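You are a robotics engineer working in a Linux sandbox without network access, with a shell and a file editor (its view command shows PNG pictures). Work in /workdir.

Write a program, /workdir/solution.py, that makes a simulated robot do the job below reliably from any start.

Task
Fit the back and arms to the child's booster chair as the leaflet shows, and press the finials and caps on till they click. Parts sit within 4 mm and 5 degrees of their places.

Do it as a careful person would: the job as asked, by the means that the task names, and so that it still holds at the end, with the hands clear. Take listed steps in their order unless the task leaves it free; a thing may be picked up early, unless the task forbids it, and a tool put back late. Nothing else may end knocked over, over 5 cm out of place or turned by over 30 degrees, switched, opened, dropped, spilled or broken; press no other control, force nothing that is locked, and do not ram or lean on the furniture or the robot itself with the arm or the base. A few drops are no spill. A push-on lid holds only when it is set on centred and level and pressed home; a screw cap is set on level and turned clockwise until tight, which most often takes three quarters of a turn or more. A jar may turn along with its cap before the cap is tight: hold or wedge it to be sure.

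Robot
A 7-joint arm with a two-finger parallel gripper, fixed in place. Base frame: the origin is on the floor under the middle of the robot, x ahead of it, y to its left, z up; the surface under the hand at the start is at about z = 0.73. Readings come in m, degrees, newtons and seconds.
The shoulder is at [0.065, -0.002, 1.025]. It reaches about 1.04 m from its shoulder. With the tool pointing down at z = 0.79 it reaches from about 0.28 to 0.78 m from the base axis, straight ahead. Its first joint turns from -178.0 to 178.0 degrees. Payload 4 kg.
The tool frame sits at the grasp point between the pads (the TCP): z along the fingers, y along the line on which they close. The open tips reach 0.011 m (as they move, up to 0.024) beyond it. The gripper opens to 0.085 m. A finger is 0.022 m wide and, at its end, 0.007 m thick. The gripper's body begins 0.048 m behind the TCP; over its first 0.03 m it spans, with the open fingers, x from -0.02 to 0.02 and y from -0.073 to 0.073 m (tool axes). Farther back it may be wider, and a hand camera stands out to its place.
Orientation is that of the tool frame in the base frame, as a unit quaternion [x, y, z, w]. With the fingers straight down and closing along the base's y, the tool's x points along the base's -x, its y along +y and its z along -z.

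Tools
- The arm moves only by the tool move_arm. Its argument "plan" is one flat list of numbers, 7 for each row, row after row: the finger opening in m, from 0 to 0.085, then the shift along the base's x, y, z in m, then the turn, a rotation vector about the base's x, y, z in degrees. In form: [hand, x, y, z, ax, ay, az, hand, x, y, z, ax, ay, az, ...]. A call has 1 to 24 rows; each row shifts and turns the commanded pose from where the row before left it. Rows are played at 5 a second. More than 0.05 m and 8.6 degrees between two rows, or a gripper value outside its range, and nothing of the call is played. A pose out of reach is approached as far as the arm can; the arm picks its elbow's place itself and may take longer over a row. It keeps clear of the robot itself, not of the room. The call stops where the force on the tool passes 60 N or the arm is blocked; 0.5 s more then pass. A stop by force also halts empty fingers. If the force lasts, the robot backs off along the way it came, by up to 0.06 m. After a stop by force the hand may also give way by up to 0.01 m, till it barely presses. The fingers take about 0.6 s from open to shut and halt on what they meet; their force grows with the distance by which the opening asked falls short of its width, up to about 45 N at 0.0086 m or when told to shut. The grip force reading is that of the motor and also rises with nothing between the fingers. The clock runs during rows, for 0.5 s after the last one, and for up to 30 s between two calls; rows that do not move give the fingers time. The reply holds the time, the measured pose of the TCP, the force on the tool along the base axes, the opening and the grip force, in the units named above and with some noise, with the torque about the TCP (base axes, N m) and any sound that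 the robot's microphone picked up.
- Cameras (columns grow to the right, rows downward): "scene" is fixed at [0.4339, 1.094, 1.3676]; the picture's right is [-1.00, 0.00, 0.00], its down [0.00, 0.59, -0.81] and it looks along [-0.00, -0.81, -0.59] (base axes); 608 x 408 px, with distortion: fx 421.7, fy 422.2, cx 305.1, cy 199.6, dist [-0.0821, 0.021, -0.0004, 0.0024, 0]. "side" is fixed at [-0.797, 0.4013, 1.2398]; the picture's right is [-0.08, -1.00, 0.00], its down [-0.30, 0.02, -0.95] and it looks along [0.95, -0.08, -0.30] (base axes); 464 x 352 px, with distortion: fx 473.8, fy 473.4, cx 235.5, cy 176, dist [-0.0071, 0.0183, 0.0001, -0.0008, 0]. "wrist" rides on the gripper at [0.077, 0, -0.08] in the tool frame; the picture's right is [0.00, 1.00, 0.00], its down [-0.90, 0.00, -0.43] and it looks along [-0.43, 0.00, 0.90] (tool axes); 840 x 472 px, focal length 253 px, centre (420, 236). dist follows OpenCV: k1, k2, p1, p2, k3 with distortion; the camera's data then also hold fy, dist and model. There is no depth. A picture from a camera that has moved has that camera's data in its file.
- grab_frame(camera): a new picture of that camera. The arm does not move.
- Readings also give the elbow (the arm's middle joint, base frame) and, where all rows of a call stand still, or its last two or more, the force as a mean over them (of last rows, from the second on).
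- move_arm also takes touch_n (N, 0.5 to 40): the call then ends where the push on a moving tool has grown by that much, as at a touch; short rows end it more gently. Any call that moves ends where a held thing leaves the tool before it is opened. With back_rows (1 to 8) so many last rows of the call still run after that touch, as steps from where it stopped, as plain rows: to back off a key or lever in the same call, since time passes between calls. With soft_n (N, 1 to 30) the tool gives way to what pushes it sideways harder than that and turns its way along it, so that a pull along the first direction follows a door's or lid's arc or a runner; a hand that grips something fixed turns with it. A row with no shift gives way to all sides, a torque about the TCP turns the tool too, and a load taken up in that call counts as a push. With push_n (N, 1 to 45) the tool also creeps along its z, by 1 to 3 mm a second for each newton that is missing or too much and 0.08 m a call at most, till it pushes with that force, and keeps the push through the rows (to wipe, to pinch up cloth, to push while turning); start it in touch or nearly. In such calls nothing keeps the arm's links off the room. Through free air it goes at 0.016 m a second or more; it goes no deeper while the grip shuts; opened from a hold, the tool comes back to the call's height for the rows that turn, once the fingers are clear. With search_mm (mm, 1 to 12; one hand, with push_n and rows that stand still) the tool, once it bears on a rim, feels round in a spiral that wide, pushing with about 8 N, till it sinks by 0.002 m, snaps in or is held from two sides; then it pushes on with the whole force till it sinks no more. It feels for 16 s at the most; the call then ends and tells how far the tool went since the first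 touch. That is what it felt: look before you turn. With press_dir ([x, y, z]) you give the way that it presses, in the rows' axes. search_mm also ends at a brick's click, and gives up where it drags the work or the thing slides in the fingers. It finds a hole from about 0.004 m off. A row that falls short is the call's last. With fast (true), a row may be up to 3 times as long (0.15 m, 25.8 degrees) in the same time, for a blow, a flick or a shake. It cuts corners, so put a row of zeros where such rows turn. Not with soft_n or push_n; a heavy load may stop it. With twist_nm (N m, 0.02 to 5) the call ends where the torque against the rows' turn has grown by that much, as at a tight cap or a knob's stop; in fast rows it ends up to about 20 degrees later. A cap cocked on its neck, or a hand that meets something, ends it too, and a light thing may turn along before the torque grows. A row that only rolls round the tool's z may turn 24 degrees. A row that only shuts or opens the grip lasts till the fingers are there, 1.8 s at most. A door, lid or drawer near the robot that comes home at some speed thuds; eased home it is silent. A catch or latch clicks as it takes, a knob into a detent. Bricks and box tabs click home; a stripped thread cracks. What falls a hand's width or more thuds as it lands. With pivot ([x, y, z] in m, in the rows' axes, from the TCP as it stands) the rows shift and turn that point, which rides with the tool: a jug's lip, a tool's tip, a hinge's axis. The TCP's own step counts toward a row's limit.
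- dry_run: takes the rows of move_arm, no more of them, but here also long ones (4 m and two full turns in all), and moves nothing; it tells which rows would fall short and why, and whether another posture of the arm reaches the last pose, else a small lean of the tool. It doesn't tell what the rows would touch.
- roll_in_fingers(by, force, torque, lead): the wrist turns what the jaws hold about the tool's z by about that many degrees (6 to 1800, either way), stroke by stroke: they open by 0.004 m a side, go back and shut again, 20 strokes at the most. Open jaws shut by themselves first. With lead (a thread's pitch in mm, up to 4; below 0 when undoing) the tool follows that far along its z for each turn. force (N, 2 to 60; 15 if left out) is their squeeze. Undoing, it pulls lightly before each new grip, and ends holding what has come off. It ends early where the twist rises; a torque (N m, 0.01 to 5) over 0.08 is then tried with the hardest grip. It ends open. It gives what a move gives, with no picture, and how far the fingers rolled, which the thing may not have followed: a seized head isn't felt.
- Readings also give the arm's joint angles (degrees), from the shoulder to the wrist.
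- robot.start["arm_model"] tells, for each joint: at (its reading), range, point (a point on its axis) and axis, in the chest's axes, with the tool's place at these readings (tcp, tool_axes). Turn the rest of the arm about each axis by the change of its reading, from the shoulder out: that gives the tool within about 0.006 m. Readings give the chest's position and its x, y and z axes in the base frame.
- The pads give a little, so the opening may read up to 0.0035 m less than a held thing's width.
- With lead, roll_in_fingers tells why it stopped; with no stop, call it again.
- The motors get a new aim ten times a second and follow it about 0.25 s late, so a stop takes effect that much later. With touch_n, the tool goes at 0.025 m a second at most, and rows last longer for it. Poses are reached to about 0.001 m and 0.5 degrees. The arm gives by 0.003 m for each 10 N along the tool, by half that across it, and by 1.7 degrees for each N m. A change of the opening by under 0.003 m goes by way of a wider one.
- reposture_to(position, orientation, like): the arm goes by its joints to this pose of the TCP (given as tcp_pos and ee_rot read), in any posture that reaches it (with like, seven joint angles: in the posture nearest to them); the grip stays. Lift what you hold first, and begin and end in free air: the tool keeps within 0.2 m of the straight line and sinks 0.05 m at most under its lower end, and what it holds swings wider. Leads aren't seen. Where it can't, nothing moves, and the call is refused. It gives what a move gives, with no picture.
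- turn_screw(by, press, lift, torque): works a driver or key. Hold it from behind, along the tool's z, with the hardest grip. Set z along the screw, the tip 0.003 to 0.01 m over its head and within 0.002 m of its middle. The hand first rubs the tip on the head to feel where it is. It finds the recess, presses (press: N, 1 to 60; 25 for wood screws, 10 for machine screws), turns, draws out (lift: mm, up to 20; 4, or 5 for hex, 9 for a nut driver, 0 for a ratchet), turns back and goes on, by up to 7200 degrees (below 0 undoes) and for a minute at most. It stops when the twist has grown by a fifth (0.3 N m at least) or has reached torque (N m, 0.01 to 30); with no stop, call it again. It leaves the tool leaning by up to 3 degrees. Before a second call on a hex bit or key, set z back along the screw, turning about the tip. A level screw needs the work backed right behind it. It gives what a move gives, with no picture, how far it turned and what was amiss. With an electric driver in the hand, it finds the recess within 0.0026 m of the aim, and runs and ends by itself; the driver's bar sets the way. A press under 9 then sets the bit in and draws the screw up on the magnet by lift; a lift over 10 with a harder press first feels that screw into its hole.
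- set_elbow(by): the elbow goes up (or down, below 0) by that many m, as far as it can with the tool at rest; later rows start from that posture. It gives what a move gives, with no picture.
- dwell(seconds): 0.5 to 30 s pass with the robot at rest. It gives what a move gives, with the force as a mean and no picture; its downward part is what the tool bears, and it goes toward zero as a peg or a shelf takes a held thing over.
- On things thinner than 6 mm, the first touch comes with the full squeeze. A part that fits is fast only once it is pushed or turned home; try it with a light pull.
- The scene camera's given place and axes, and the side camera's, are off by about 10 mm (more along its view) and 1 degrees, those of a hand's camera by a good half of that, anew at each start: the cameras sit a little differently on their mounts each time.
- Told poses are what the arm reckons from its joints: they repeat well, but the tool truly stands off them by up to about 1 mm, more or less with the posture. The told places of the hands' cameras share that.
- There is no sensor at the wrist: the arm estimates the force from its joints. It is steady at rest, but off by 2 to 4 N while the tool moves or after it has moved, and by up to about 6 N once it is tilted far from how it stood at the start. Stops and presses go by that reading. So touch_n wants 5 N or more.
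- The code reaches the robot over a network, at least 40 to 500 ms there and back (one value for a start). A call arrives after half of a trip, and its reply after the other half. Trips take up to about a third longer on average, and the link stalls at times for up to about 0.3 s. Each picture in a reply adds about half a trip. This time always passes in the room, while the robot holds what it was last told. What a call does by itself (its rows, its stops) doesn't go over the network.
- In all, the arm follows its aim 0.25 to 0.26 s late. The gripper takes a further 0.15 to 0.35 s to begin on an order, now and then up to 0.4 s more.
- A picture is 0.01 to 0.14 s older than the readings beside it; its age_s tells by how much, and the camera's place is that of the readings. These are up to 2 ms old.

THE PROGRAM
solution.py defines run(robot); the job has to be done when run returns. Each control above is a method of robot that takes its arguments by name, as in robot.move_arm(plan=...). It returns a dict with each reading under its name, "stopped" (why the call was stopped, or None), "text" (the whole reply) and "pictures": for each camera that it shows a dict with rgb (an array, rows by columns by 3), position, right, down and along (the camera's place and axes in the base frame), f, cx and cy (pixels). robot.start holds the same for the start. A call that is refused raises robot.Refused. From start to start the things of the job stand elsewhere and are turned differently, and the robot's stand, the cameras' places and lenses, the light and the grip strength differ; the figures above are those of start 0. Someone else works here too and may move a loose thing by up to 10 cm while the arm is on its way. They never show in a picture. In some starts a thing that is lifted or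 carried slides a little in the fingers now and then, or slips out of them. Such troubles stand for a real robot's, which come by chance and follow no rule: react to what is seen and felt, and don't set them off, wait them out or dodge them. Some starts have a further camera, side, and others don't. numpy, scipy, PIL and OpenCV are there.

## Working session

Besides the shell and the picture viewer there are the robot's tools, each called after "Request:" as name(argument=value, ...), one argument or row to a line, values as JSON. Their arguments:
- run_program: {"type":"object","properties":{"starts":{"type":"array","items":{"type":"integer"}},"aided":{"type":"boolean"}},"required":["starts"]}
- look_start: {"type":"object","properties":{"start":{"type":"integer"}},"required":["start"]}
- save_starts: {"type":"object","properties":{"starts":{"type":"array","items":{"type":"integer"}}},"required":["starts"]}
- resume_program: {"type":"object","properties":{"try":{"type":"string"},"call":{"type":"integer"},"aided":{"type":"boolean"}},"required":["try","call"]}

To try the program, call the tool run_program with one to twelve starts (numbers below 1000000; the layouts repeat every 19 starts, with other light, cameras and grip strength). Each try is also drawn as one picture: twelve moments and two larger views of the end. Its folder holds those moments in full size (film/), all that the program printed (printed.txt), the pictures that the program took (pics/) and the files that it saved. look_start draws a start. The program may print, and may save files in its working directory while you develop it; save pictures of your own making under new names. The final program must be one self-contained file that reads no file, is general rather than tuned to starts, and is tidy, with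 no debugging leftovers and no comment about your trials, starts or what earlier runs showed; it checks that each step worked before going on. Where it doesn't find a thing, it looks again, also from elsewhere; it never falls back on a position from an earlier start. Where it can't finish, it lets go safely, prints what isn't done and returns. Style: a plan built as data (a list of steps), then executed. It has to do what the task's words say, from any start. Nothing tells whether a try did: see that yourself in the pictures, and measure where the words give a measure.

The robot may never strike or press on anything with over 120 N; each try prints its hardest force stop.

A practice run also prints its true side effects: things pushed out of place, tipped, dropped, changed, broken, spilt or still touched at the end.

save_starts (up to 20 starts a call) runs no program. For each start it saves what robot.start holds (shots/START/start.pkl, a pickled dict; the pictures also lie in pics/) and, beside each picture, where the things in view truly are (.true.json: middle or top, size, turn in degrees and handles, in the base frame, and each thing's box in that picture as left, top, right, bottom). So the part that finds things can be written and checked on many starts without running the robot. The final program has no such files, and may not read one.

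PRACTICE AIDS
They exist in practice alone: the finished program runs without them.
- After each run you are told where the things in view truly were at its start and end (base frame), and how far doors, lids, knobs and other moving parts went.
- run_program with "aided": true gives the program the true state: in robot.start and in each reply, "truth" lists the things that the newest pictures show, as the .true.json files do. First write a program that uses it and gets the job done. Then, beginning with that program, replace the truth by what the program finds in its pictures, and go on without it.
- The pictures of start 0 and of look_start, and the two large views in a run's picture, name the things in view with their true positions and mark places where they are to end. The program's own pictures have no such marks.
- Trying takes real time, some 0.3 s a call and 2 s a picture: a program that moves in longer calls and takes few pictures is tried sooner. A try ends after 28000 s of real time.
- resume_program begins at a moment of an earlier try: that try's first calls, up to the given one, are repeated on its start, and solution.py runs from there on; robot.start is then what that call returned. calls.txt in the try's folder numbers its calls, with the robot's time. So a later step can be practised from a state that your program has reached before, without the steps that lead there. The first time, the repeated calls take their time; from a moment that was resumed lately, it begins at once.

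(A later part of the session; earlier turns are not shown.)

```bash
cd /workdir/w; cat /tmp/bash_jobs.1000/10a3d4c1c15c/stdout /tmp/bash_jobs.1000/10a3d4c1c15c/stderr; cat a.txt b.txt
```

```text
024 12 1/0 (-0.2,0.8) 1/1 (-0.3,0.5) 2/2 (-0.1,1.1) 1/1 (-0.5,0.5) 2/2 (-0.8,0.8) 3/3 (-0.3,0.5) 2/2 (-0.7,0.2)
024 12 1/0 (0.9,-0.5) 2/2 (0.6,0.7) 2/1 (0.3,0.8) 4/2 (0.2,2.1) 3/2 (0.6,1.2) 1/2 (1.0,0.9) 1/2 (0.3,0.2)
025 12 6/0 (-1.6,2.5) 2/5 (0.4,1.3) 5/4 (0.2,-0.2) 15/16 (0.5,-0.6) 15/15 (0.2,-0.4) 11/13 (0.2,0.1) 14/14 (0.4,0.1)
025 12 0/1 (1.1,0.2) 0/1 (0.3,1.0) 1/1 (1.4,0.1) 0/1 (0.5,0.6) 0/1 (1.2,0.4) 1/1 (1.2,-0.1) 1/1 (0.6,-0.1)
025 2 1/0 (0.7,-0.4) 0/1 (0.3,1.2) 1/2 (1.1,1.3) 2/2 (-0.0,1.0) 1/1 (-0.3,0.8) 1/2 (-0.5,1.4) 2/1 (-0.3,0.6)
025 2 5/1 (-1.4,-2.4) 4/1 (-1.7,-2.5) 4/1 (-1.2,-2.0) 4/1 (-1.3,-2.8) 5/1 (-1.0,-1.9) 4/1 (-0.9,-2.3) 5/1 (-1.3,-2.0)
025 60 0/0 (0.5,0.2) 0/0 (0.3,0.5) 0/0 (-0.2,0.3) 1/0 (-0.2,1.0) 0/0 (-0.2,0.5) 0/0 (-0.4,1.3) 0/0 (0.2,0.6)
025 60 1/1 (-0.1,0.8) 1/0 (-0.8,0.6) 0/1 (-0.2,0.9) 1/0 (0.4,1.2) 1/0 (-0.0,0.4) 1/1 (-0.0,0.5) 1/1 (0.9,0.3)
026 12 1/0 (-0.2,0.3) 0/0 (0.6,0.2) 0/0 (0.0,0.3) 3/3 (0.3,-0.1) 0/0 (-0.1,0.6) 1/0 (0.0,0.8) 1/2 (-0.2,0.1)
026 12 2/1 (0.6,-1.0) 8/7 (0.5,-0.8) 2/1 (0.5,0.4) 5/3 (0.0,-0.7) 5/6 (0.3,-0.6) 4/3 (0.3,-0.7) 5/6 (-0.3,-0.1)
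026 2 0/0S (0.2,1.9) 0/0 (-0.1,0.8) 0/1 (-0.4,1.2) 1/1 (-0.1,1.0) 1/1 (-0.8,1.2) 1/1 (-0.4,1.6) 1/1 (-0.9,1.5)
026 2 0/0 (-0.5,0.7) 3/2 (-0.4,1.1) 2/1 (-0.4,0.8) 2/2 (-0.3,1.0) 2/2 (-0.8,0.5) 1/1 (-0.4,1.1) 2/2 (0.2,0.3)
026 42 1/0 (-1.1,0.0) 0/0 (-0.5,0.9) 0/1 (-0.8,0.2) 1/0 (-0.5,0.4) 0/1 (-0.5,1.2) 1/0 (-0.6,0.7) 1/1 (-0.2,-0.6)
026 42 0/0 (-0.9,0.5) 1/0 (-0.7,0.5) 1/1 (-0.1,0.5) 1/1 (-1.0,0.1) 1/0 (-0.6,0.1) 2/1 (-1.0,1.0) 1/1 (-0.7,0.8)
026 9 0/0 (0.4,0.1) 2/2 (0.9,0.2) 0/1 (0.6,0.4) 0/0 (0.6,0.3) 0/1 (0.3,-0.0) 0/1 (1.0,0.5) 1/1 (0.6,0.6)
026 9 0/0 (1.3,-0.2) 2/0 (1.1,-1.3) 1/1 (1.3,0.3) 0/0 (0.7,-0.4) 1/0 (1.0,-0.2) 0/1 (1.5,-0.3) 1/1 (0.9,-0.3)
028 1 0/1 (0.2,0.2) 0/0 (-0.2,-0.5) 0/1 (0.2,-0.2) 3/3 (0.5,-0.6) 1/0 (0.6,-1.1) 2/1 (0.2,-0.6) 3/0 (0.1,-1.9)
028 1 1/0 (0.0,1.2) 1/1 (0.4,0.8) 1/2 (1.0,0.8) 0/0 (0.5,0.5) 0/0 (0.5,0.7) 0/0 (0.8,0.3) 1/1 (0.3,-0.0)
028 2 1/1 (0.2,1.6) 0/1 (0.5,1.3) 0/1 (-0.2,1.7) 1/1 (-0.0,1.6) 0/1 (-0.0,1.2) 0/1 (-0.6,1.1) 1/1 (0.4,0.5)
028 2 1/0 (-0.7,1.1) 1/1 (-0.6,1.2) 0/0 (-0.4,0.7) 1/1 (-0.2,1.3) 1/1 (-0.1,0.6) 1/1 (-0.5,0.3) 0/1 (-0.6,0.9)
029 10 0/1 (0.8,0.2) 1/0 (-0.8,0.6) 1/1 (-0.1,0.4) 0/0 (-0.8,0.6) 1/0 (-0.3,1.6) 0/1 (-0.9,0.4) 1/1 (-0.5,1.0)
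029 10 1/1 (0.9,1.1) 0/1 (0.8,1.6) 0/0 (0.7,0.4) 0/0 (0.9,0.4) 1/1 (1.1,0.4) 1/1 (0.6,0.9) 1/1 (0.8,1.0)
029 11 0/0 (1.1,0.5) 1/1 (0.2,0.4) 1/1 (0.6,1.2) 1/1 (0.4,0.8) 1/1 (-0.1,0.4) 0/1 (0.3,0.3) 0/1 (-0.1,0.7)
029 13 1/0 (0.3,0.4) 0/0 (0.5,1.0) 1/1 (0.3,1.3) 0/1 (-0.3,0.6) 0/1 (0.3,1.1) 0/1 (-0.3,1.3) 3/2 (-0.6,0.3)
029 13 8/0 (-1.2,6.1) 6/2 (-0.9,6.3) 5/2 (-1.4,6.4) 2/7 (-0.5,3.9) 1/3 (-0.0,3.7) 1/3 (-0.8,4.1) 1/3 (-0.7,4.4)
029 14 0/0 (1.5,-0.3) 1/1 (1.1,0.2) 2/2 (1.9,0.3) 1/1 (0.9,0.0) 0/1 (1.3,0.4) 0/0 (0.9,-0.2) 0/0 (0.3,0.2)
029 14 0/0 (-0.2,0.5) 0/0 (-0.5,0.8) 0/0 (-0.5,0.5) 0/0 (-0.1,0.3) 1/0 (-0.2,-0.3) 0/0 (0.2,-0.0) 0/0 (0.0,0.2)
029 7 0/0 (-0.1,0.4) 0/0 (-0.1,-0.2) 0/0 (-0.3,0.2) 0/0 (0.0,0.7) 0/0 (-0.4,0.8) 0/0 (-0.5,0.2) 0/1 (-0.5,0.7)
029 7 0/0 (0.4,0.5) 0/0 (-0.2,0.3) 0/1 (0.0,0.0) 1/0 (-0.1,-0.1) 1/0 (-0.3,0.4) 0/1 (-0.1,-0.3) 0/0 (0.4,0.4)
030 114 4/3 (-1.1,-0.5) 1/2 (-0.1,0.5) 1/0 (-0.7,0.5) 1/0 (-0.7,0.4) 3/2 (-0.5,0.5) 4/3 (0.1,1.0) 3/2 (-0.7,0.9)
030 114 0/0 (-0.2,0.1) 0/0 (-0.3,-0.5) 0/0 (0.1,-0.6) 0/0 (1.1,-0.0) 0/0 (1.0,-0.2) 0/0 (0.7,-0.1) 1/0 (0.4,0.5)
030 116 1/1 (-0.5,0.2) 0/1 (0.3,0.7) 0/1 (-0.1,-0.1) 0/1 (-0.8,-0.5) 1/1 (-0.7,0.3) 1/1 (-0.1,0.8) 0/1 (-1.0,0.4)
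030 116 1/0 (-0.8,-0.2) 3/2 (-0.1,-0.2) 3/2 (-0.4,-0.1) 3/2 (-0.3,0.1) 3/2 (-1.0,0.6) 2/2 (-0.0,0.7) 3/3 (-0.1,0.7)
030 118 0/0 (-0.9,-0.6) 0/0 (-1.2,-0.3) 0/0 (-0.3,-0.1) 0/0 (-0.5,0.1) 0/0 (0.1,0.5) 0/0 (0.3,0.4) 0/0 (-0.4,0.5)
030 118 0/0 (-0.2,0.3) 0/0 (-0.4,0.7) 0/0 (-0.3,0.4) 0/0 (-0.4,0.9) 1/0 (-0.1,0.6) 0/0 (-0.2,-0.1) 0/0 (-0.6,0.5)
030 121 1/0 (-0.9,0.6) 0/0 (-0.4,0.4) 0/0 (-0.5,0.7) 0/0 (0.0,0.3) 1/0 (-0.3,0.8) 0/0 (-0.9,0.4) 1/0 (0.1,0.0)
030 121 1/0 (-0.6,0.4) 0/0 (0.4,-0.3) 0/1 (-0.3,0.3) 0/0 (-0.1,0.4) 1/1 (-0.3,0.6) 0/0 (0.2,0.0) 0/1 (-0.6,0.3)
030 123 0/0 (0.2,0.1) 0/0 (0.3,0.5) 0/1 (0.4,0.2) 0/1 (0.6,0.1) 0/0 (0.8,0.2) 0/1 (0.5,0.8) 0/1 (0.5,0.6)
030 123 1/0S (3.0,2.7) 0/1 (2.2,2.3) 0/1 (2.0,3.0) 0/0 (3.1,3.5) 0/0 (1.9,3.1) 2/1 (3.0,2.4) 1/0 (1.8,2.0)
030 124 0/1 (-0.1,1.1) 1/0 (0.3,0.9) 1/0 (0.8,-1.0) 2/2 (-0.1,0.5) 1/1 (0.2,1.0) 1/1 (-0.3,0.8) 0/0 (0.8,0.2)
030 124 0/0 (0.5,0.7) 0/0 (0.5,0.2) 0/0 (0.1,0.6) 0/0 (-0.6,0.9) 0/1 (0.2,0.7) 0/0 (-0.0,0.5) 0/1 (0.3,0.6)
030 127 0/1 (-0.5,0.3) 0/0 (-0.8,1.2) 1/1 (-0.9,1.2) 2/2 (-0.7,0.7) 1/1 (-1.1,0.7) 1/1 (-1.0,1.0) 0/1 (-0.9,0.7)
030 127 1/0 (0.1,1.1) 0/1 (-0.3,0.3) 0/1 (0.5,0.8) 2/2 (-0.2,0.3) 1/2 (-0.1,0.7) 1/4 (-0.5,5.0) 1/4 (-0.7,4.4)
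030 128 0/1 (-0.9,-0.0) 1/1 (-0.7,0.0) 0/0 (-0.1,0.4) 2/0 (-1.7,1.2) 0/0 (-0.0,0.3) 1/0 (0.1,0.9) 0/0 (0.4,0.0)
030 128 4/4 (-1.0,2.0) 2/2 (-0.8,0.9) 1/1 (-0.6,1.7) 1/0 (-0.4,1.3) 2/1 (-0.8,-0.0) 0/0 (0.3,0.5) 2/1 (-0.3,0.7)
030 129 5/0 (1.0,-3.3) 3/5 (0.1,-0.4) 3/4 (-0.2,0.4) 3/4 (0.7,-0.5) 7/4 (0.2,-1.7) 6/3 (-0.2,-1.4) 12/13 (-0.1,-0.0)
030 129 1/0 (-0.3,0.4) 3/3 (0.3,0.4) 3/3 (-0.3,0.3) 3/3 (-0.2,-0.1) 4/4 (0.2,0.7) 5/6 (0.4,0.4) 6/6 (-0.7,1.0)
030 131 0/0 (-0.7,0.0) 0/1 (0.2,-0.1) 1/0 (-0.1,-0.0) 0/0 (-0.0,-0.2) 0/1 (0.3,0.5) 1/0 (0.2,-0.3) 0/1 (-0.3,-0.5)
030 131 0/0 (0.8,0.4) 0/1 (0.5,0.7) 2/0 (0.9,-0.9) 4/5 (1.6,-0.1) 4/4 (1.5,0.6) 3/2 (1.0,1.3) 1/0 (0.7,1.7)
030 132 1/0 (0.6,-0.5) 1/1 (0.1,0.0) 2/2 (0.6,0.5) 1/1 (0.1,-0.1) 1/1 (-0.5,0.2) 1/1 (0.0,-0.1) 2/2 (0.2,-0.4)
030 132 1/0 (0.9,-1.3) 1/1 (0.0,-0.7) 0/1 (0.9,0.3) 3/2 (-0.1,0.1) 2/1 (0.1,-3.0) 1/1 (0.1,-0.2) 2/1 (0.2,-2.2)
rings x.6 first mean [ 0.19  0.03 -0.05  0.49  0.78  0.01] sd [1.1  0.71 0.63 1.11] max [7.8 3.1 2.1 6.4] 35s
026 12 1/0 (-0.1,-0.7) 0/1 (0.5,-1.3) 1/1 (-0.4,-1.0) 0/2 (0.0,-1.1)
026 2 2/0 (-0.4,-1.0) 0/3 (-0.9,-1.4) 0/2 (-0.2,-1.5) 1/2 (-1.0,-1.1)
026 42 1/1 (0.2,-1.1) 0/2 (0.3,-1.6) 0/2 (-0.8,-1.7) 0/2 (-0.1,-0.9)
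026 9 1/0 (1.6,1.0) 0/1 (1.7,1.7) 0/2 (1.1,2.1) 0/2 (1.9,1.4)
030 114 1/0 (-0.2,1.2) 1/1 (0.1,1.8) 0/1 (-0.8,0.9) 0/1 (-1.2,1.1)
030 116 1/0 (-0.3,-0.1) 1/1 (-0.6,-0.8) 0/2 (0.0,-0.1) 1/2 (0.2,-0.7)
030 118 0/0 (-0.7,-0.7) 0/0 (-0.4,-0.6) 0/0 (-0.3,-0.5) 0/1 (-1.2,-0.4)
030 121 2/4 (2.2,-1.2) 0/2 (1.9,-1.4) 0/2 (2.5,-0.5) 0/1 (1.9,-1.0)
030 123 2/0 (2.4,0.5) 0/2 (1.1,0.5) 0/2 (2.4,0.7) 1/2 (1.7,0.0)
030 124 1/1 (-0.0,-1.0) 0/0 (-1.2,-0.5) 0/0 (-0.4,-0.8) 0/0 (0.4,-0.9)
030 127 1/1 (0.6,1.5) 0/1 (0.8,1.4) 0/1 (-0.2,2.2) 1/1 (0.5,2.4)
030 128 1/0 (0.7,0.9) 0/1 (1.1,0.3) 0/1 (0.5,0.8) 1/1 (0.9,1.1)
030 131 2/0 (1.2,1.7) 0/2 (1.1,2.0) 0/2 (1.5,1.3) 1/2 (0.6,1.6)
030 132 1/0 (0.4,-0.9) 0/2 (1.4,-0.6) 0/2 (1.2,-0.5) 1/2 (1.4,-1.2)
rail mean [-0.62  0.48 -0.21  0.02  0.97  0.  ] sd [1.18 1.   0.72 1.18] max [2.6 2.5 1.6 2.4] 4s
```

```bash
ls /tmp/bash_jobs.1000/10a3d4c1c15c; cat /tmp/bash_jobs.1000/10a3d4c1c15c/rc 2>/dev/null; tail -5 /tmp/bash_jobs.1000/10a3d4c1c15c/stdout; tail -5 /tmp/bash_jobs.1000/10a3d4c1c15c/stderr; ps aux | grep python | head; cd /workdir; wc -l src/*.py; ls -la w/a.txt w/b.txt
```

```text
pid
stderr
stdout
waiter
agent    10720  0.0  0.0   4320  2648 ?        S    02:09   0:00 grep python
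  154 src/a_core.py
  217 src/b_shapes.py
   83 src/c_parts.py
  220 src/d_view.py
  132 src/e_arm.py
  371 src/f_world.py
  251 src/g_plan.py
  468 src/h_job.py
 1896 total
-rw-r--r-- 1 agent agent 5759 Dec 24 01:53 w/a.txt
-rw-r--r-- 1 agent agent 1041 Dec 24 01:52 w/b.txt
```

```bash
cd /workdir; cat src/a_core.py src/b_shapes.py src/c_parts.py
```

```text
from collections import namedtuple
from contextlib import contextmanager, suppress
from itertools import islice

import cv2
import numpy as np
from scipy.spatial.transform import Rotation

UP = np.array([0.0, 0.0, 1.0])
DOWN = np.diag([1.0, -1.0, -1.0])
MM = 0.001


class Trouble(Exception):
    """A step did not work out."""


class Slipped(Trouble):
    """The part is no longer between the fingers."""


class NoWay(Trouble):
    """The hand cannot get there; it has not moved."""


# --------------------------------------------------------------------------- geometry

def heading(degrees):
    a = np.radians(degrees)
    return np.stack([np.cos(a), np.sin(a), np.zeros_like(a)], -1)


def bearing(v):
    return np.degrees(np.arctan2(v[..., 1], v[..., 0]))


def wrap(degrees):
    return (degrees + 180.0) % 360.0 - 180.0


def norm(v):
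    return np.linalg.norm(v, axis=-1)


def dot(a, b):
    return (a * b).sum(-1)


def unit(v):
    return v / np.maximum(norm(v), 1e-12)[..., None]


def apart(a, b):
    """Level distance between two places."""
    return norm(a[..., :2] - b[..., :2])


def at_height(p, z):
    return np.array([p[0], p[1], z], float)


def turn(vector):
    """Rotation matrix of a rotation vector in degrees."""
    return cv2.Rodrigues(np.radians(np.asarray(vector, float)))[0]


def turn_between(a, b):
    """Rotation vector (degrees, base axes) that takes orientation a to b."""
    return Rotation.from_matrix(b @ a.T).as_rotvec(degrees=True)


def turn_onto(a, b):
    """The least rotation that takes direction a to direction b."""
    axis = np.cross(a, b)
    return turn(unit(axis) * np.degrees(np.arctan2(norm(axis), a @ b)))


def hand(yaw, pitch=0.0, roll=0.0):
    """Fingers down, camera toward yaw; pitch swings the tips to the camera's side, roll to tool y."""
    angles = np.stack(np.broadcast_arrays(yaw, -roll, -pitch), -1)
    return Rotation.from_euler("ZXY", angles, degrees=True).as_matrix() @ DOWN


class Pose:
    """A place with an orientation, or an array of them."""

    def __init__(self, p=(0, 0, 0), R=None):
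        self.p = np.array(p, float)
        self.R = np.eye(3) if R is None else np.array(R, float)

    @classmethod
    def flat(cls, p, yaw):
        return cls(p, hand(np.asarray(yaw, float)) @ DOWN)

    @property
    def yaw(self):
        return bearing(self.R[:, 0])

    @property
    def lean(self):
        return float(np.degrees(np.arccos(np.clip(self.R[2, 2], -1, 1))))

    def __call__(self, points):
        return np.asarray(points, float) @ self.R.T + self.p

    def __mul__(self, other):
        return Pose((self.R @ other.p[..., None])[..., 0] + self.p, self.R @ other.R)

    def __getitem__(self, index):
        return Pose(self.p[index], self.R[index])

    def inverse(self):
        return Pose(-self.R.T @ self.p, self.R.T)

    def local(self, points):
        return (np.asarray(points, float) - self.p) @ self.R

    def shifted(self, d):
        return Pose(self.p + d, self.R)

    def raised(self, dz):
        return self.shifted(np.multiply.outer(dz, UP))

    def nudged(self, d):
        """Moved by d[:3] (m) and turned by d[3:] (degrees), both in its own axes."""
        return self * Pose(d[:3], turn(d[3:6]))

    def turned(self, rotation, about):
        return Pose(about + rotation @ (self.p - about), rotation @ self.R)

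    def carry(self, balls):
        """Balls (x, y, z, radius) given in this frame, in the outer one."""
        centres = balls[:, :3] @ self.R.swapaxes(-1, -2) + self.p[..., None, :]
        return np.concatenate([centres, np.broadcast_to(balls[:, 3:], centres.shape[:-1] + (1,))], -1)


def gather(poses):
    return Pose([pose.p for pose in poses], [pose.R for pose in poses])


def rod(a, b, radius):
    """A row of balls from a to b."""
    count = int(np.ceil(norm(np.subtract(a, b)) / radius)) + 1
    return np.column_stack([np.linspace(a, b, count), np.full(count, radius)])


def behind(balls, eye, points):
    """Which of the points the balls hide from the eye."""
    to, rays = balls[:, :3] - eye, points - eye
    along = unit(rays) @ to.T
    grazing = np.sqrt(np.maximum(dot(to, to) - balls[:, 3] ** 2, 1e-9))
    return ((along > grazing) & (along < norm(rays)[..., None])).any(-1)


# --------------------------------------------------------------------------- shapes

# What sets a surface off from the table's wood, as weights of red, green and blue.
PALE, RED, LIGHT = np.array([-1.0, 0.0, 1.0]), np.array([1.0, -1.0, 0.0]), np.full(3, 0.5)
DARK, WHITE = -LIGHT, np.array([-0.8, -2.0, 2.8])


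def rim_edges(points, outward, eye):
    """Normals of the planes through the eye that touch a level rim at these points."""
    normals = unit(np.cross(np.cross(UP, outward), points - eye))
    return normals * np.sign((normals * outward).sum(1, keepdims=True))


class Lathe:
    """A turned solid round z, from (height, radius) pairs in mm."""

    def __init__(self, tint, profile):
        self.tint = tint
        self.z, self.r = np.array(profile, float).T * MM
        self.top = self.z[-1] * UP
        heights = np.linspace(self.z[0] + 0.004, self.z[-1] - 0.004, int(np.ptp(self.z) / 0.006) + 1)
        self.balls = np.array([[0, 0, z, self.radius(z + np.linspace(-3, 3, 7) * MM).max()] for z in heights])

    def radius(self, z):
        return np.interp(z, self.z, self.r)

    def distance(self, p):
        side = np.hypot(p[..., 0], p[..., 1]) - self.radius(p[..., 2])
        end = np.maximum(self.z[0] - p[..., 2], p[..., 2] - self.z[-1])
        return np.where((side > 0) & (end > 0), np.hypot(side, end), np.maximum(side, end))

    def edges(self, eye):
        """Points and normals of the outline as seen from the eye."""
        z = np.arange(self.z[0] + 0.0005, self.z[-1], 0.0025)
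        r = self.radius(z)
        slope = (self.radius(z + 1e-5) - r) / 1e-5
        cosine = (r + slope * (eye[2] - z)) / max(np.hypot(eye[0], eye[1]), 1e-6)
        z, r, slope, angle = (v[abs(cosine) < 1] for v in (z, r, slope, np.degrees(np.arccos(cosine.clip(-1, 1)))))
        points, normals = [], []
        for side in (-1, 1):
            out = heading(bearing(eye) + side * angle)
            points.append(out * r[:, None] + np.outer(z, UP))
            normals.append(unit(out - np.outer(slope, UP)))
        out = heading(np.arange(0.0, 360.0, 15.0) + bearing(eye))
        for height, radius in zip(self.z, self.r):
            points.append(out * radius + height * UP)
            normals.append(rim_edges(points[-1], out, eye))
        points, normals = np.vstack(points), np.vstack(normals)
        beside = points + 0.00025 * normals
        along = unit(beside - eye)[:, None] * (0.1 * np.linspace(-1, 1, 61) ** 3)[:, None]
        outer = self.distance(beside[:, None] + along).min(1) > 0.00015
        return points[outer], normals[outer]


class Slab:
    """A board with round corners; sizes in mm. With solid, its sides are tinted like its top."""

    def __init__(self, tint, length, width, low, high, corner, middle=(0, 0), solid=False):
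        self.tint, self.solid = tint, solid
        self.half = np.array([length, width, high - low]) * MM / 2
        self.middle, self.top = np.array([*middle, (low + high) / 2]) * MM, np.array([*middle, high]) * MM
        core, points, outward = self.half[:2] - corner * MM, [], []
        for quarter, signs in enumerate([(1, 1), (-1, 1), (-1, -1), (1, -1)]):
            a, b = np.r_[core * signs, 0], np.r_[core * (-signs[1], signs[0]), 0]
            straight = np.linspace(a, b, int(norm(a - b) / 0.004) + 2)
            points += [a] * 3 + list(straight)
            outward += list(heading(90.0 * quarter + np.r_[22, 45, 68, np.full(len(straight), 90)]))
        self.outward = np.array(outward)
        self.rim = np.array(points) + self.outward * corner * MM + self.middle
        radius = 1.2 * self.half.min()
        counts = np.maximum(np.round(self.half / radius * 1.3), 1).astype(int)
        steps = [np.linspace(-1, 1, n) * max(h - self.half.min(), 0) if h > radius else [0.0]
                 for h, n in zip(self.half, np.maximum(counts, 2))]
        grid = np.stack(np.meshgrid(*steps), -1).reshape(-1, 3) + self.middle
        self.balls = np.column_stack([grid, np.full(len(grid), radius)])

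    def distance(self, p):
        out = abs(p - self.middle) - self.half
        return np.linalg.norm(np.maximum(out, 0), axis=-1) + np.minimum(out.max(-1), 0)

    def edges(self, eye):
        facing = ((eye - self.rim) * self.outward).sum(1) > 0
        above = np.sign(eye[2] - self.middle[2])
        points = self.rim + np.outer(np.where(facing & self.solid, -above, above), UP) * self.half[2]
        return points, rim_edges(points, self.outward, eye)


class Ring:
    """A level edge such as a hole's mouth, on a face that looks up (1) or down (-1); sizes in mm.

    Only the part within span degrees of the eye's side counts."""

    def __init__(self, x, y, z, diameter, tint=DARK, span=180, face=1):
        self.middle, self.radius = np.array([x, y, z]) * MM, diameter * MM / 2
        self.tint, self.span, self.face = tint, span, face

    def edges(self, eye):
        in_sight = self.face * unit(eye - self.middle)[2] > 0.1
        out = heading(np.linspace(-1, 1, 49)[1:48 * int(in_sight):2] * self.span + bearing(eye - self.middle))
        points = self.middle + self.radius * out
        return points, rim_edges(points, out, eye)


class Foot:
    """The near side of a peg's lower end, which stands out against a dark hole."""
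    tint = LIGHT

    def __init__(self, shape):
        self.shape = shape

    def edges(self, eye):
        points, normals = self.shape.edges(eye)
        keep = (points[:, 2] < 0.035) & (normals @ heading(bearing(eye)) > 0.55)
        return points[keep], normals[keep]


class Outline:
    """The edges of some shapes together, each point with its tint."""

    def __init__(self, *pieces):
        self.pieces = [piece for piece in pieces if piece.tint is not None]

    def edges(self, eye):
        found = [(*piece.edges(eye), piece.tint) for piece in self.pieces]
        return (np.vstack([f[0] for f in found]), np.vstack([f[1] for f in found]),
                np.vstack([np.tile(f[2], (len(f[0]), 1)) for f in found]))


def sign(tint, length, width, z, inset, outset, middle=(0, 0), count=32):
    """What to search for: (inner point, outer point, tint) round an outline; sizes in mm."""
    slab = Slab(tint, length, width, z, z + 1, min(length, width) / 2 if length == width else 2, middle)
    way = np.r_[0, np.cumsum(np.linalg.norm(np.diff(slab.rim, axis=0), axis=1))]
    return [(slab.rim[i] - inset * MM * slab.outward[i], slab.rim[i] + outset * MM * slab.outward[i], tint)
            for i in np.searchsorted(way, (np.arange(count) + 0.5) / count * way[-1])]


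class Rest(namedtuple("Rest", "signs period pose", defaults=[Pose()])):
    """A way to lie on a level surface, and the signs by which it is found; they look alike after a turn by period."""

    def ways(self, found):
        """The poses that a thing may have whose signs show at found."""
        return [found.nudged([0, 0, 0, 0, 0, yaw]) * self.pose for yaw in range(0, 360, self.period or 360)]


class Kind(Outline):
    """A part in its own axes: its shape, how it may lie and how it is handled.

    marks show on it where it lies and rims in the hand; spins leave it alike; stages are the heights
    over its place at which it is lined up on its way down, slides how far it is seen to slide in the fingers (mm)."""

    def __init__(self, name, solids, marks=(), rims=(), rests=(), grips=(), hooks=(), spins=range(0, 360, 15),
                 stages=(), slides=()):
        super().__init__(*solids, *marks)
        self.name, self.solids, self.rests, self.grips, self.hooks = name, solids, rests, grips, hooks
        self.balls, self.round, self.in_hand = solids[0].balls, isinstance(solids[0], Lathe), Outline(*solids, *rims)
        self.middle, self.slides = self.balls[:, :3].mean(0), np.array(slides) * MM
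        self.spins, self.stages = Pose.flat(np.zeros((len(spins), 3)), spins), np.array(stages) * MM

    def distance(self, points):
        return np.min([solid.distance(points) for solid in self.solids], axis=0)


CAMERA, CAMERA_AXES = np.array([0.077, 0.0, -0.08]), np.array([[0, 1, 0], [-0.9, 0, -0.43], [-0.43, 0, 0.9]]).T


def fingertip(gap):
    """How far the fingertips stand beyond the TCP at this opening."""
    return float(np.interp(gap, [0.0, 0.02, 0.04, 0.06, 0.085], [0.0243, 0.0238, 0.022, 0.0185, 0.011]))


class Grip:
    """Ways to take a part where it is this wide, as the tool in the part's axes; sizes in mm.

    The pads meet it at this height and at one of the places along it, bite short of the fingertips,
    or higher where they would reach under the height named by above.
    After a rolled grasp it turns flat to the pads, which gives the hold.
    A rough grip only serves to move it elsewhere on the table; risk adds to a grip's cost."""

    def __init__(self, width, height, bite, pitches, places=(0,), yaws=(0,), rolls=(0,), rough=False, above=-99, risk=0):
        self.width, self.opening, self.rough = width * MM, (width + 15) * MM, rough
        x, yaw, pitch, roll = (v.ravel() for v in np.meshgrid(places, yaws, pitches, rolls))
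        z = np.maximum(height, above + abs(heading(pitch)) @ [bite, 11, 0])
        self.depth, points = fingertip(self.width) - bite * MM, np.column_stack([x, 0 * x, z]) * MM
        self.grasps, self.holds = (Pose(points - self.depth * R[..., 2], R) for R in (hand(yaw, pitch, roll), hand(yaw, pitch)))
        self.costs = (x / 50) ** 2 + rough + risk


HOOK_OPENING = 0.07


def hooks(slab, depth, yaws):
    """Tool poses with both fingertips behind a side of the slab, depth (mm) below its top."""
    poses = []
    for yaw in yaws:
        for pitch in range(0, 45, 4):
            out = abs(heading(yaw)) @ slab.half + 0.008 + depth * MM * np.tan(np.radians(pitch))
            corner, R = slab.middle + out * heading(yaw) + (slab.half[2] - depth * MM) * UP, hand(yaw, pitch)
            poses.append(Pose(corner - R @ [-0.011, 0, fingertip(HOOK_OPENING)], R))
    return poses


def hand_balls(gap):
    """The gripper, its camera and the wrist as balls in the tool's axes."""
    tip, inner, shut = fingertip(gap), gap / 2, 1 - gap / 0.085
    balls = [rod((0, -0.016, -0.07), (0, 0.016, -0.07), 0.022), rod((0, 0, -0.108), (0, 0, -0.14), 0.041),
             rod((0, 0, -0.17), (0, 0, -0.31), 0.047), rod((0.056, -0.032, -0.15), (0.056, 0.032, -0.15), 0.02),
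             [[-0.04, 0, -0.097, 0.027], [0.055, 0, -0.112, 0.012], [0.083, 0, -0.092, 0.023]]]
    for side in (-1, 1):
        knuckle = (0, side * (0.06 - 0.007 * shut), -0.088 + 0.024 * shut)
        balls += [rod((0, side * (inner + 0.021), tip - 0.049), knuckle, 0.012), rod(knuckle, (0, side * 0.03, -0.085), 0.012)]
        for x in (-1, 1):
            balls += [rod((x * 0.007, side * (inner + 0.004), tip - 0.004), (x * 0.007, side * (inner + 0.004), tip - 0.02), 0.0042),
                      rod((x * 0.005, side * (inner + 0.008), tip - 0.026), (x * 0.005, side * (inner + 0.008), tip - 0.034), 0.008),
                      rod((x * 0.01, side * (inner + 0.011), tip - 0.043), (x * 0.01, side * 0.013, -0.075), 0.0095)]
    return np.vstack(balls)


# --------------------------------------------------------------------------- the kit

TABLE, RACK_TOP, SEAT_TOP, CUSHION_TOP = 0.73, 0.755, 0.776, 0.788
POST_FOOT = [(-20, 4.5), (-18, 6), (0, 6), (0.01, 9.6), (4, 10.4), (9, 10.9), (14, 8.2), (22, 10.8), (31, 11.4),
             (38, 11.3), (52, 9.7), (63, 8.3), (68, 10.5), (74.99, 11.9)]
LEANS, ACROSS = (0, 10, -10, 20, -20, 30), (90, -90, 70, -70)


def lying(shape, pitch):
    """A turned part on its side (90) or upside down (180) with its middle over the origin."""
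    middle = (shape.z[0] + shape.z[-1]) / 2 * UP
    return Pose(shape.r.max() * UP if pitch < 180 else middle, turn([0, -pitch, 0])) * Pose(-middle)


def peg(name, profile, grip, waists, rims=(), above=0, slides=(9, 15)):
    shape = Lathe(WHITE, profile)
    width = 2 * shape.r.max() / MM
    signs = sign(1.2 * PALE + 2 * LIGHT, np.ptp(shape.z) / MM, width, width / 2, width / 2 - 1, 6, count=28)
    return Kind(name, [shape], rims=rims, rests=[Rest(signs, 180, lying(shape, 90))], stages=(42, 29), slides=slides,
                grips=[Grip(*grip, LEANS + (-30, -45, -60), above=above)] + [Grip(*waist, 8, ACROSS, rough=True) for waist in waists])


def knob(name, shape, grip, tint):
    signs = sign(tint, grip[0], grip[0], grip[1], 7, 10, count=8)
    return Kind(name, [shape], [Ring(0, 0, 0, 10.5, face=-1)], stages=(28, 16), slides=(5,),
                rests=[Rest(signs, 0), Rest(signs, 45, lying(shape, 90)), Rest(signs, 0, lying(shape, 180))],
                grips=[Grip(*grip, LEANS + (-30, -45)), Grip(*grip, LEANS[:3], (-7, 7), rough=True),
                       Grip(*grip, (-60, -90, 90, -120, -150, 150), rough=True)])


BACK_POST = peg("back post", POST_FOOT + [(75, 7.6), (151, 7.6), (151.01, 5), (192.5, 5), (197, 2.6)],
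                (15, 140, 10), [(15, 95), (22.6, 35), (15, 130)], [Ring(0, 0, 75, 23.8, DARK, 75), Ring(0, 0, 75, 15.2, LIGHT, 75)])
ARM_POST = peg("arm post", POST_FOOT + [(75, 5), (95.6, 5), (99.6, 2.7)], (10, 87, 8), [(22.6, 35), (12, -10)], above=78)
SPINDLE = peg("spindle", [(-20, 3), (-18, 4), (0, 4.1), (18, 5.9), (30, 6.8), (55, 7.1), (70, 6.8), (110, 5.3), (145, 4.1),
                          (152, 4), (162.7, 1.8)], (9.2, 136, 10), [(14, 58), (12, 20), (11, 105)], slides=())
SPINDLE_TAPER = 0.08
FINIAL = knob("finial", Lathe(RED, [(0, 7.6), (2, 9.6), (5, 10.6), (10, 11.1), (14, 10.7), (17, 9.6), (19.5, 7.3), (21, 3.5)]),
              (22, 10, 7), 2.5 * RED)
CAP = knob("cap", Lathe(DARK, [(0, 10.4), (12, 10.5), (15, 9), (16.5, 4)]), (21, 9, 6), 1.8 * DARK)
BOARD = Slab(LIGHT, 195, 29.3, 0, 11.7, 9.4)
ARMREST = Kind("armrest", [BOARD], [Ring(81.7, 0, 12, 15.2), Ring(-68.1, 0, 12, 10.2)],
               rims=[Ring(81.7, 0, 12, 18.5), Ring(-68.1, 0, 12, 14.3)],
               rests=[Rest(sign(3 * LIGHT, 195, 29, 12, 6, 6, count=40), 180)],
               grips=[Grip(30, 6, 4, LEANS, (5, 20, -12, -30, -50)), Grip(30, 6, 4, LEANS, (5, 20, -12), (180,), risk=1),
                      Grip(30, 6, 4, LEANS, (-30, -50), (180,), risk=20),
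                      Grip(30, 6, 4, LEANS + (40,), (50, 75, -75, -40), (0, 180), rough=True)],
               hooks=hooks(BOARD, 10, (90, 270)), spins=(0,), stages=(138, 126, 85, 68, 48, 29, 16))
RAIL = Kind("crest rail", [Slab(RED, 248.5, 19, 1.2, 33.5, 5.7, solid=True)],
            [Ring(x, 0, 34, 9.7) for x in (-108, 108)] + [Ring(36 * i, 0, 1, 9.7, face=-1) for i in range(-3, 4)],
            rests=[Rest(sign(2.5 * RED, 249, 19, 24, 8, 16, count=40), 180),
                   Rest(sign(2.5 * RED, 249, 33, 14, 8, 12, count=40), 180, Pose([0, 0.0173, 0.0095], turn([90, 0, 0]))),
                   Rest(sign(2.5 * RED, 249, 19, 24, 8, 16, count=40), 180, Pose([0, 0, 0.0347], turn([180, 0, 0])))],
            grips=[Grip(20, 22, 10, LEANS, (0, 25, -25, -50), rolls=(0, 14, -14, 22, -22)), Grip(20, 22, 10, LEANS, (-70, -100), rough=True)],
            spins=(0, 180), stages=(62, 50, 34, 16), slides=(6, 12))
PLANK, CUSHION = Slab(LIGHT, 258.4, 228.3, -46, -1, 16), Slab(PALE, 174.3, 168.3, 0, 10, 5, (0, -18.1), solid=True)
SEAT = Kind("seat", [PLANK, CUSHION],
            [Ring(36 * i, 92, 0, 15 if abs(i) == 3 else 12) for i in range(-3, 4)] + [Ring(x, -58, 0, 15) for x in (-108, 108)],
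            rests=[Rest(sign(2.5 * PALE, 172, 171, 8, 12, 12), 90)],
            hooks=hooks(CUSHION, 8.5, range(0, 360, 90)) + hooks(PLANK, 32, range(0, 360, 90)))

# The parts in the leaflet's order, each with its place in the seat's axes.
CHAIR = [(kind, Pose.flat(np.array([x, y, z]) * MM, yaw)) for kind, row, y, z, yaw in [
    (BACK_POST, (-108, 108), 92, 0, 0), (ARM_POST, (-108, 108), -58, 0, 0), (ARMREST, (-108, 108), 9.5, 75, 90),
    (SPINDLE, (0, -36, 36, -72, 72), 92, 0, 0), (RAIL, (0,), 92, 151, 0),
    (FINIAL, (-108, 108), 92, 185, 0), (CAP, (-108, 108), -58, 87, 0)] for x in row]
PEGS, KNOBS = (BACK_POST, ARM_POST, SPINDLE), (FINIAL, CAP)
RACK_HOLES = [(kind, Pose([x * MM, y * MM, 0])) for kind, x, y in [
    (BACK_POST, 100, 24), (BACK_POST, 100, -24), (ARM_POST, -100, 24), (ARM_POST, -100, -24),
    (SPINDLE, 50, 24), (SPINDLE, 0, 24), (SPINDLE, -50, -24), (SPINDLE, 0, -24), (SPINDLE, 50, -24)]]
RACK = Kind("rack", [Slab(None, 237, 84, -25, 0, 2)], [Ring(*place.p / MM, 11 if kind is SPINDLE else 14) for kind, place in RACK_HOLES])


def rack_signs(filled):
    """Pale pegs at the holes that are filled, dark mouths at the others, on a greenish board."""
    signs = sign(-8 * RED, 237, 84, 0, 8, 12, count=12)
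    for (_, place), full in zip(RACK_HOLES, filled):
        if full:
            signs += [s for z in (24, 56) for s in sign(3 * PALE, 10, 10, z, 5, 17, place.p[:2] / MM, 3)]
        else:
            signs += sign(2 * DARK, 10, 10, 0, 5, 9, place.p[:2] / MM, 4)
    return signs
```

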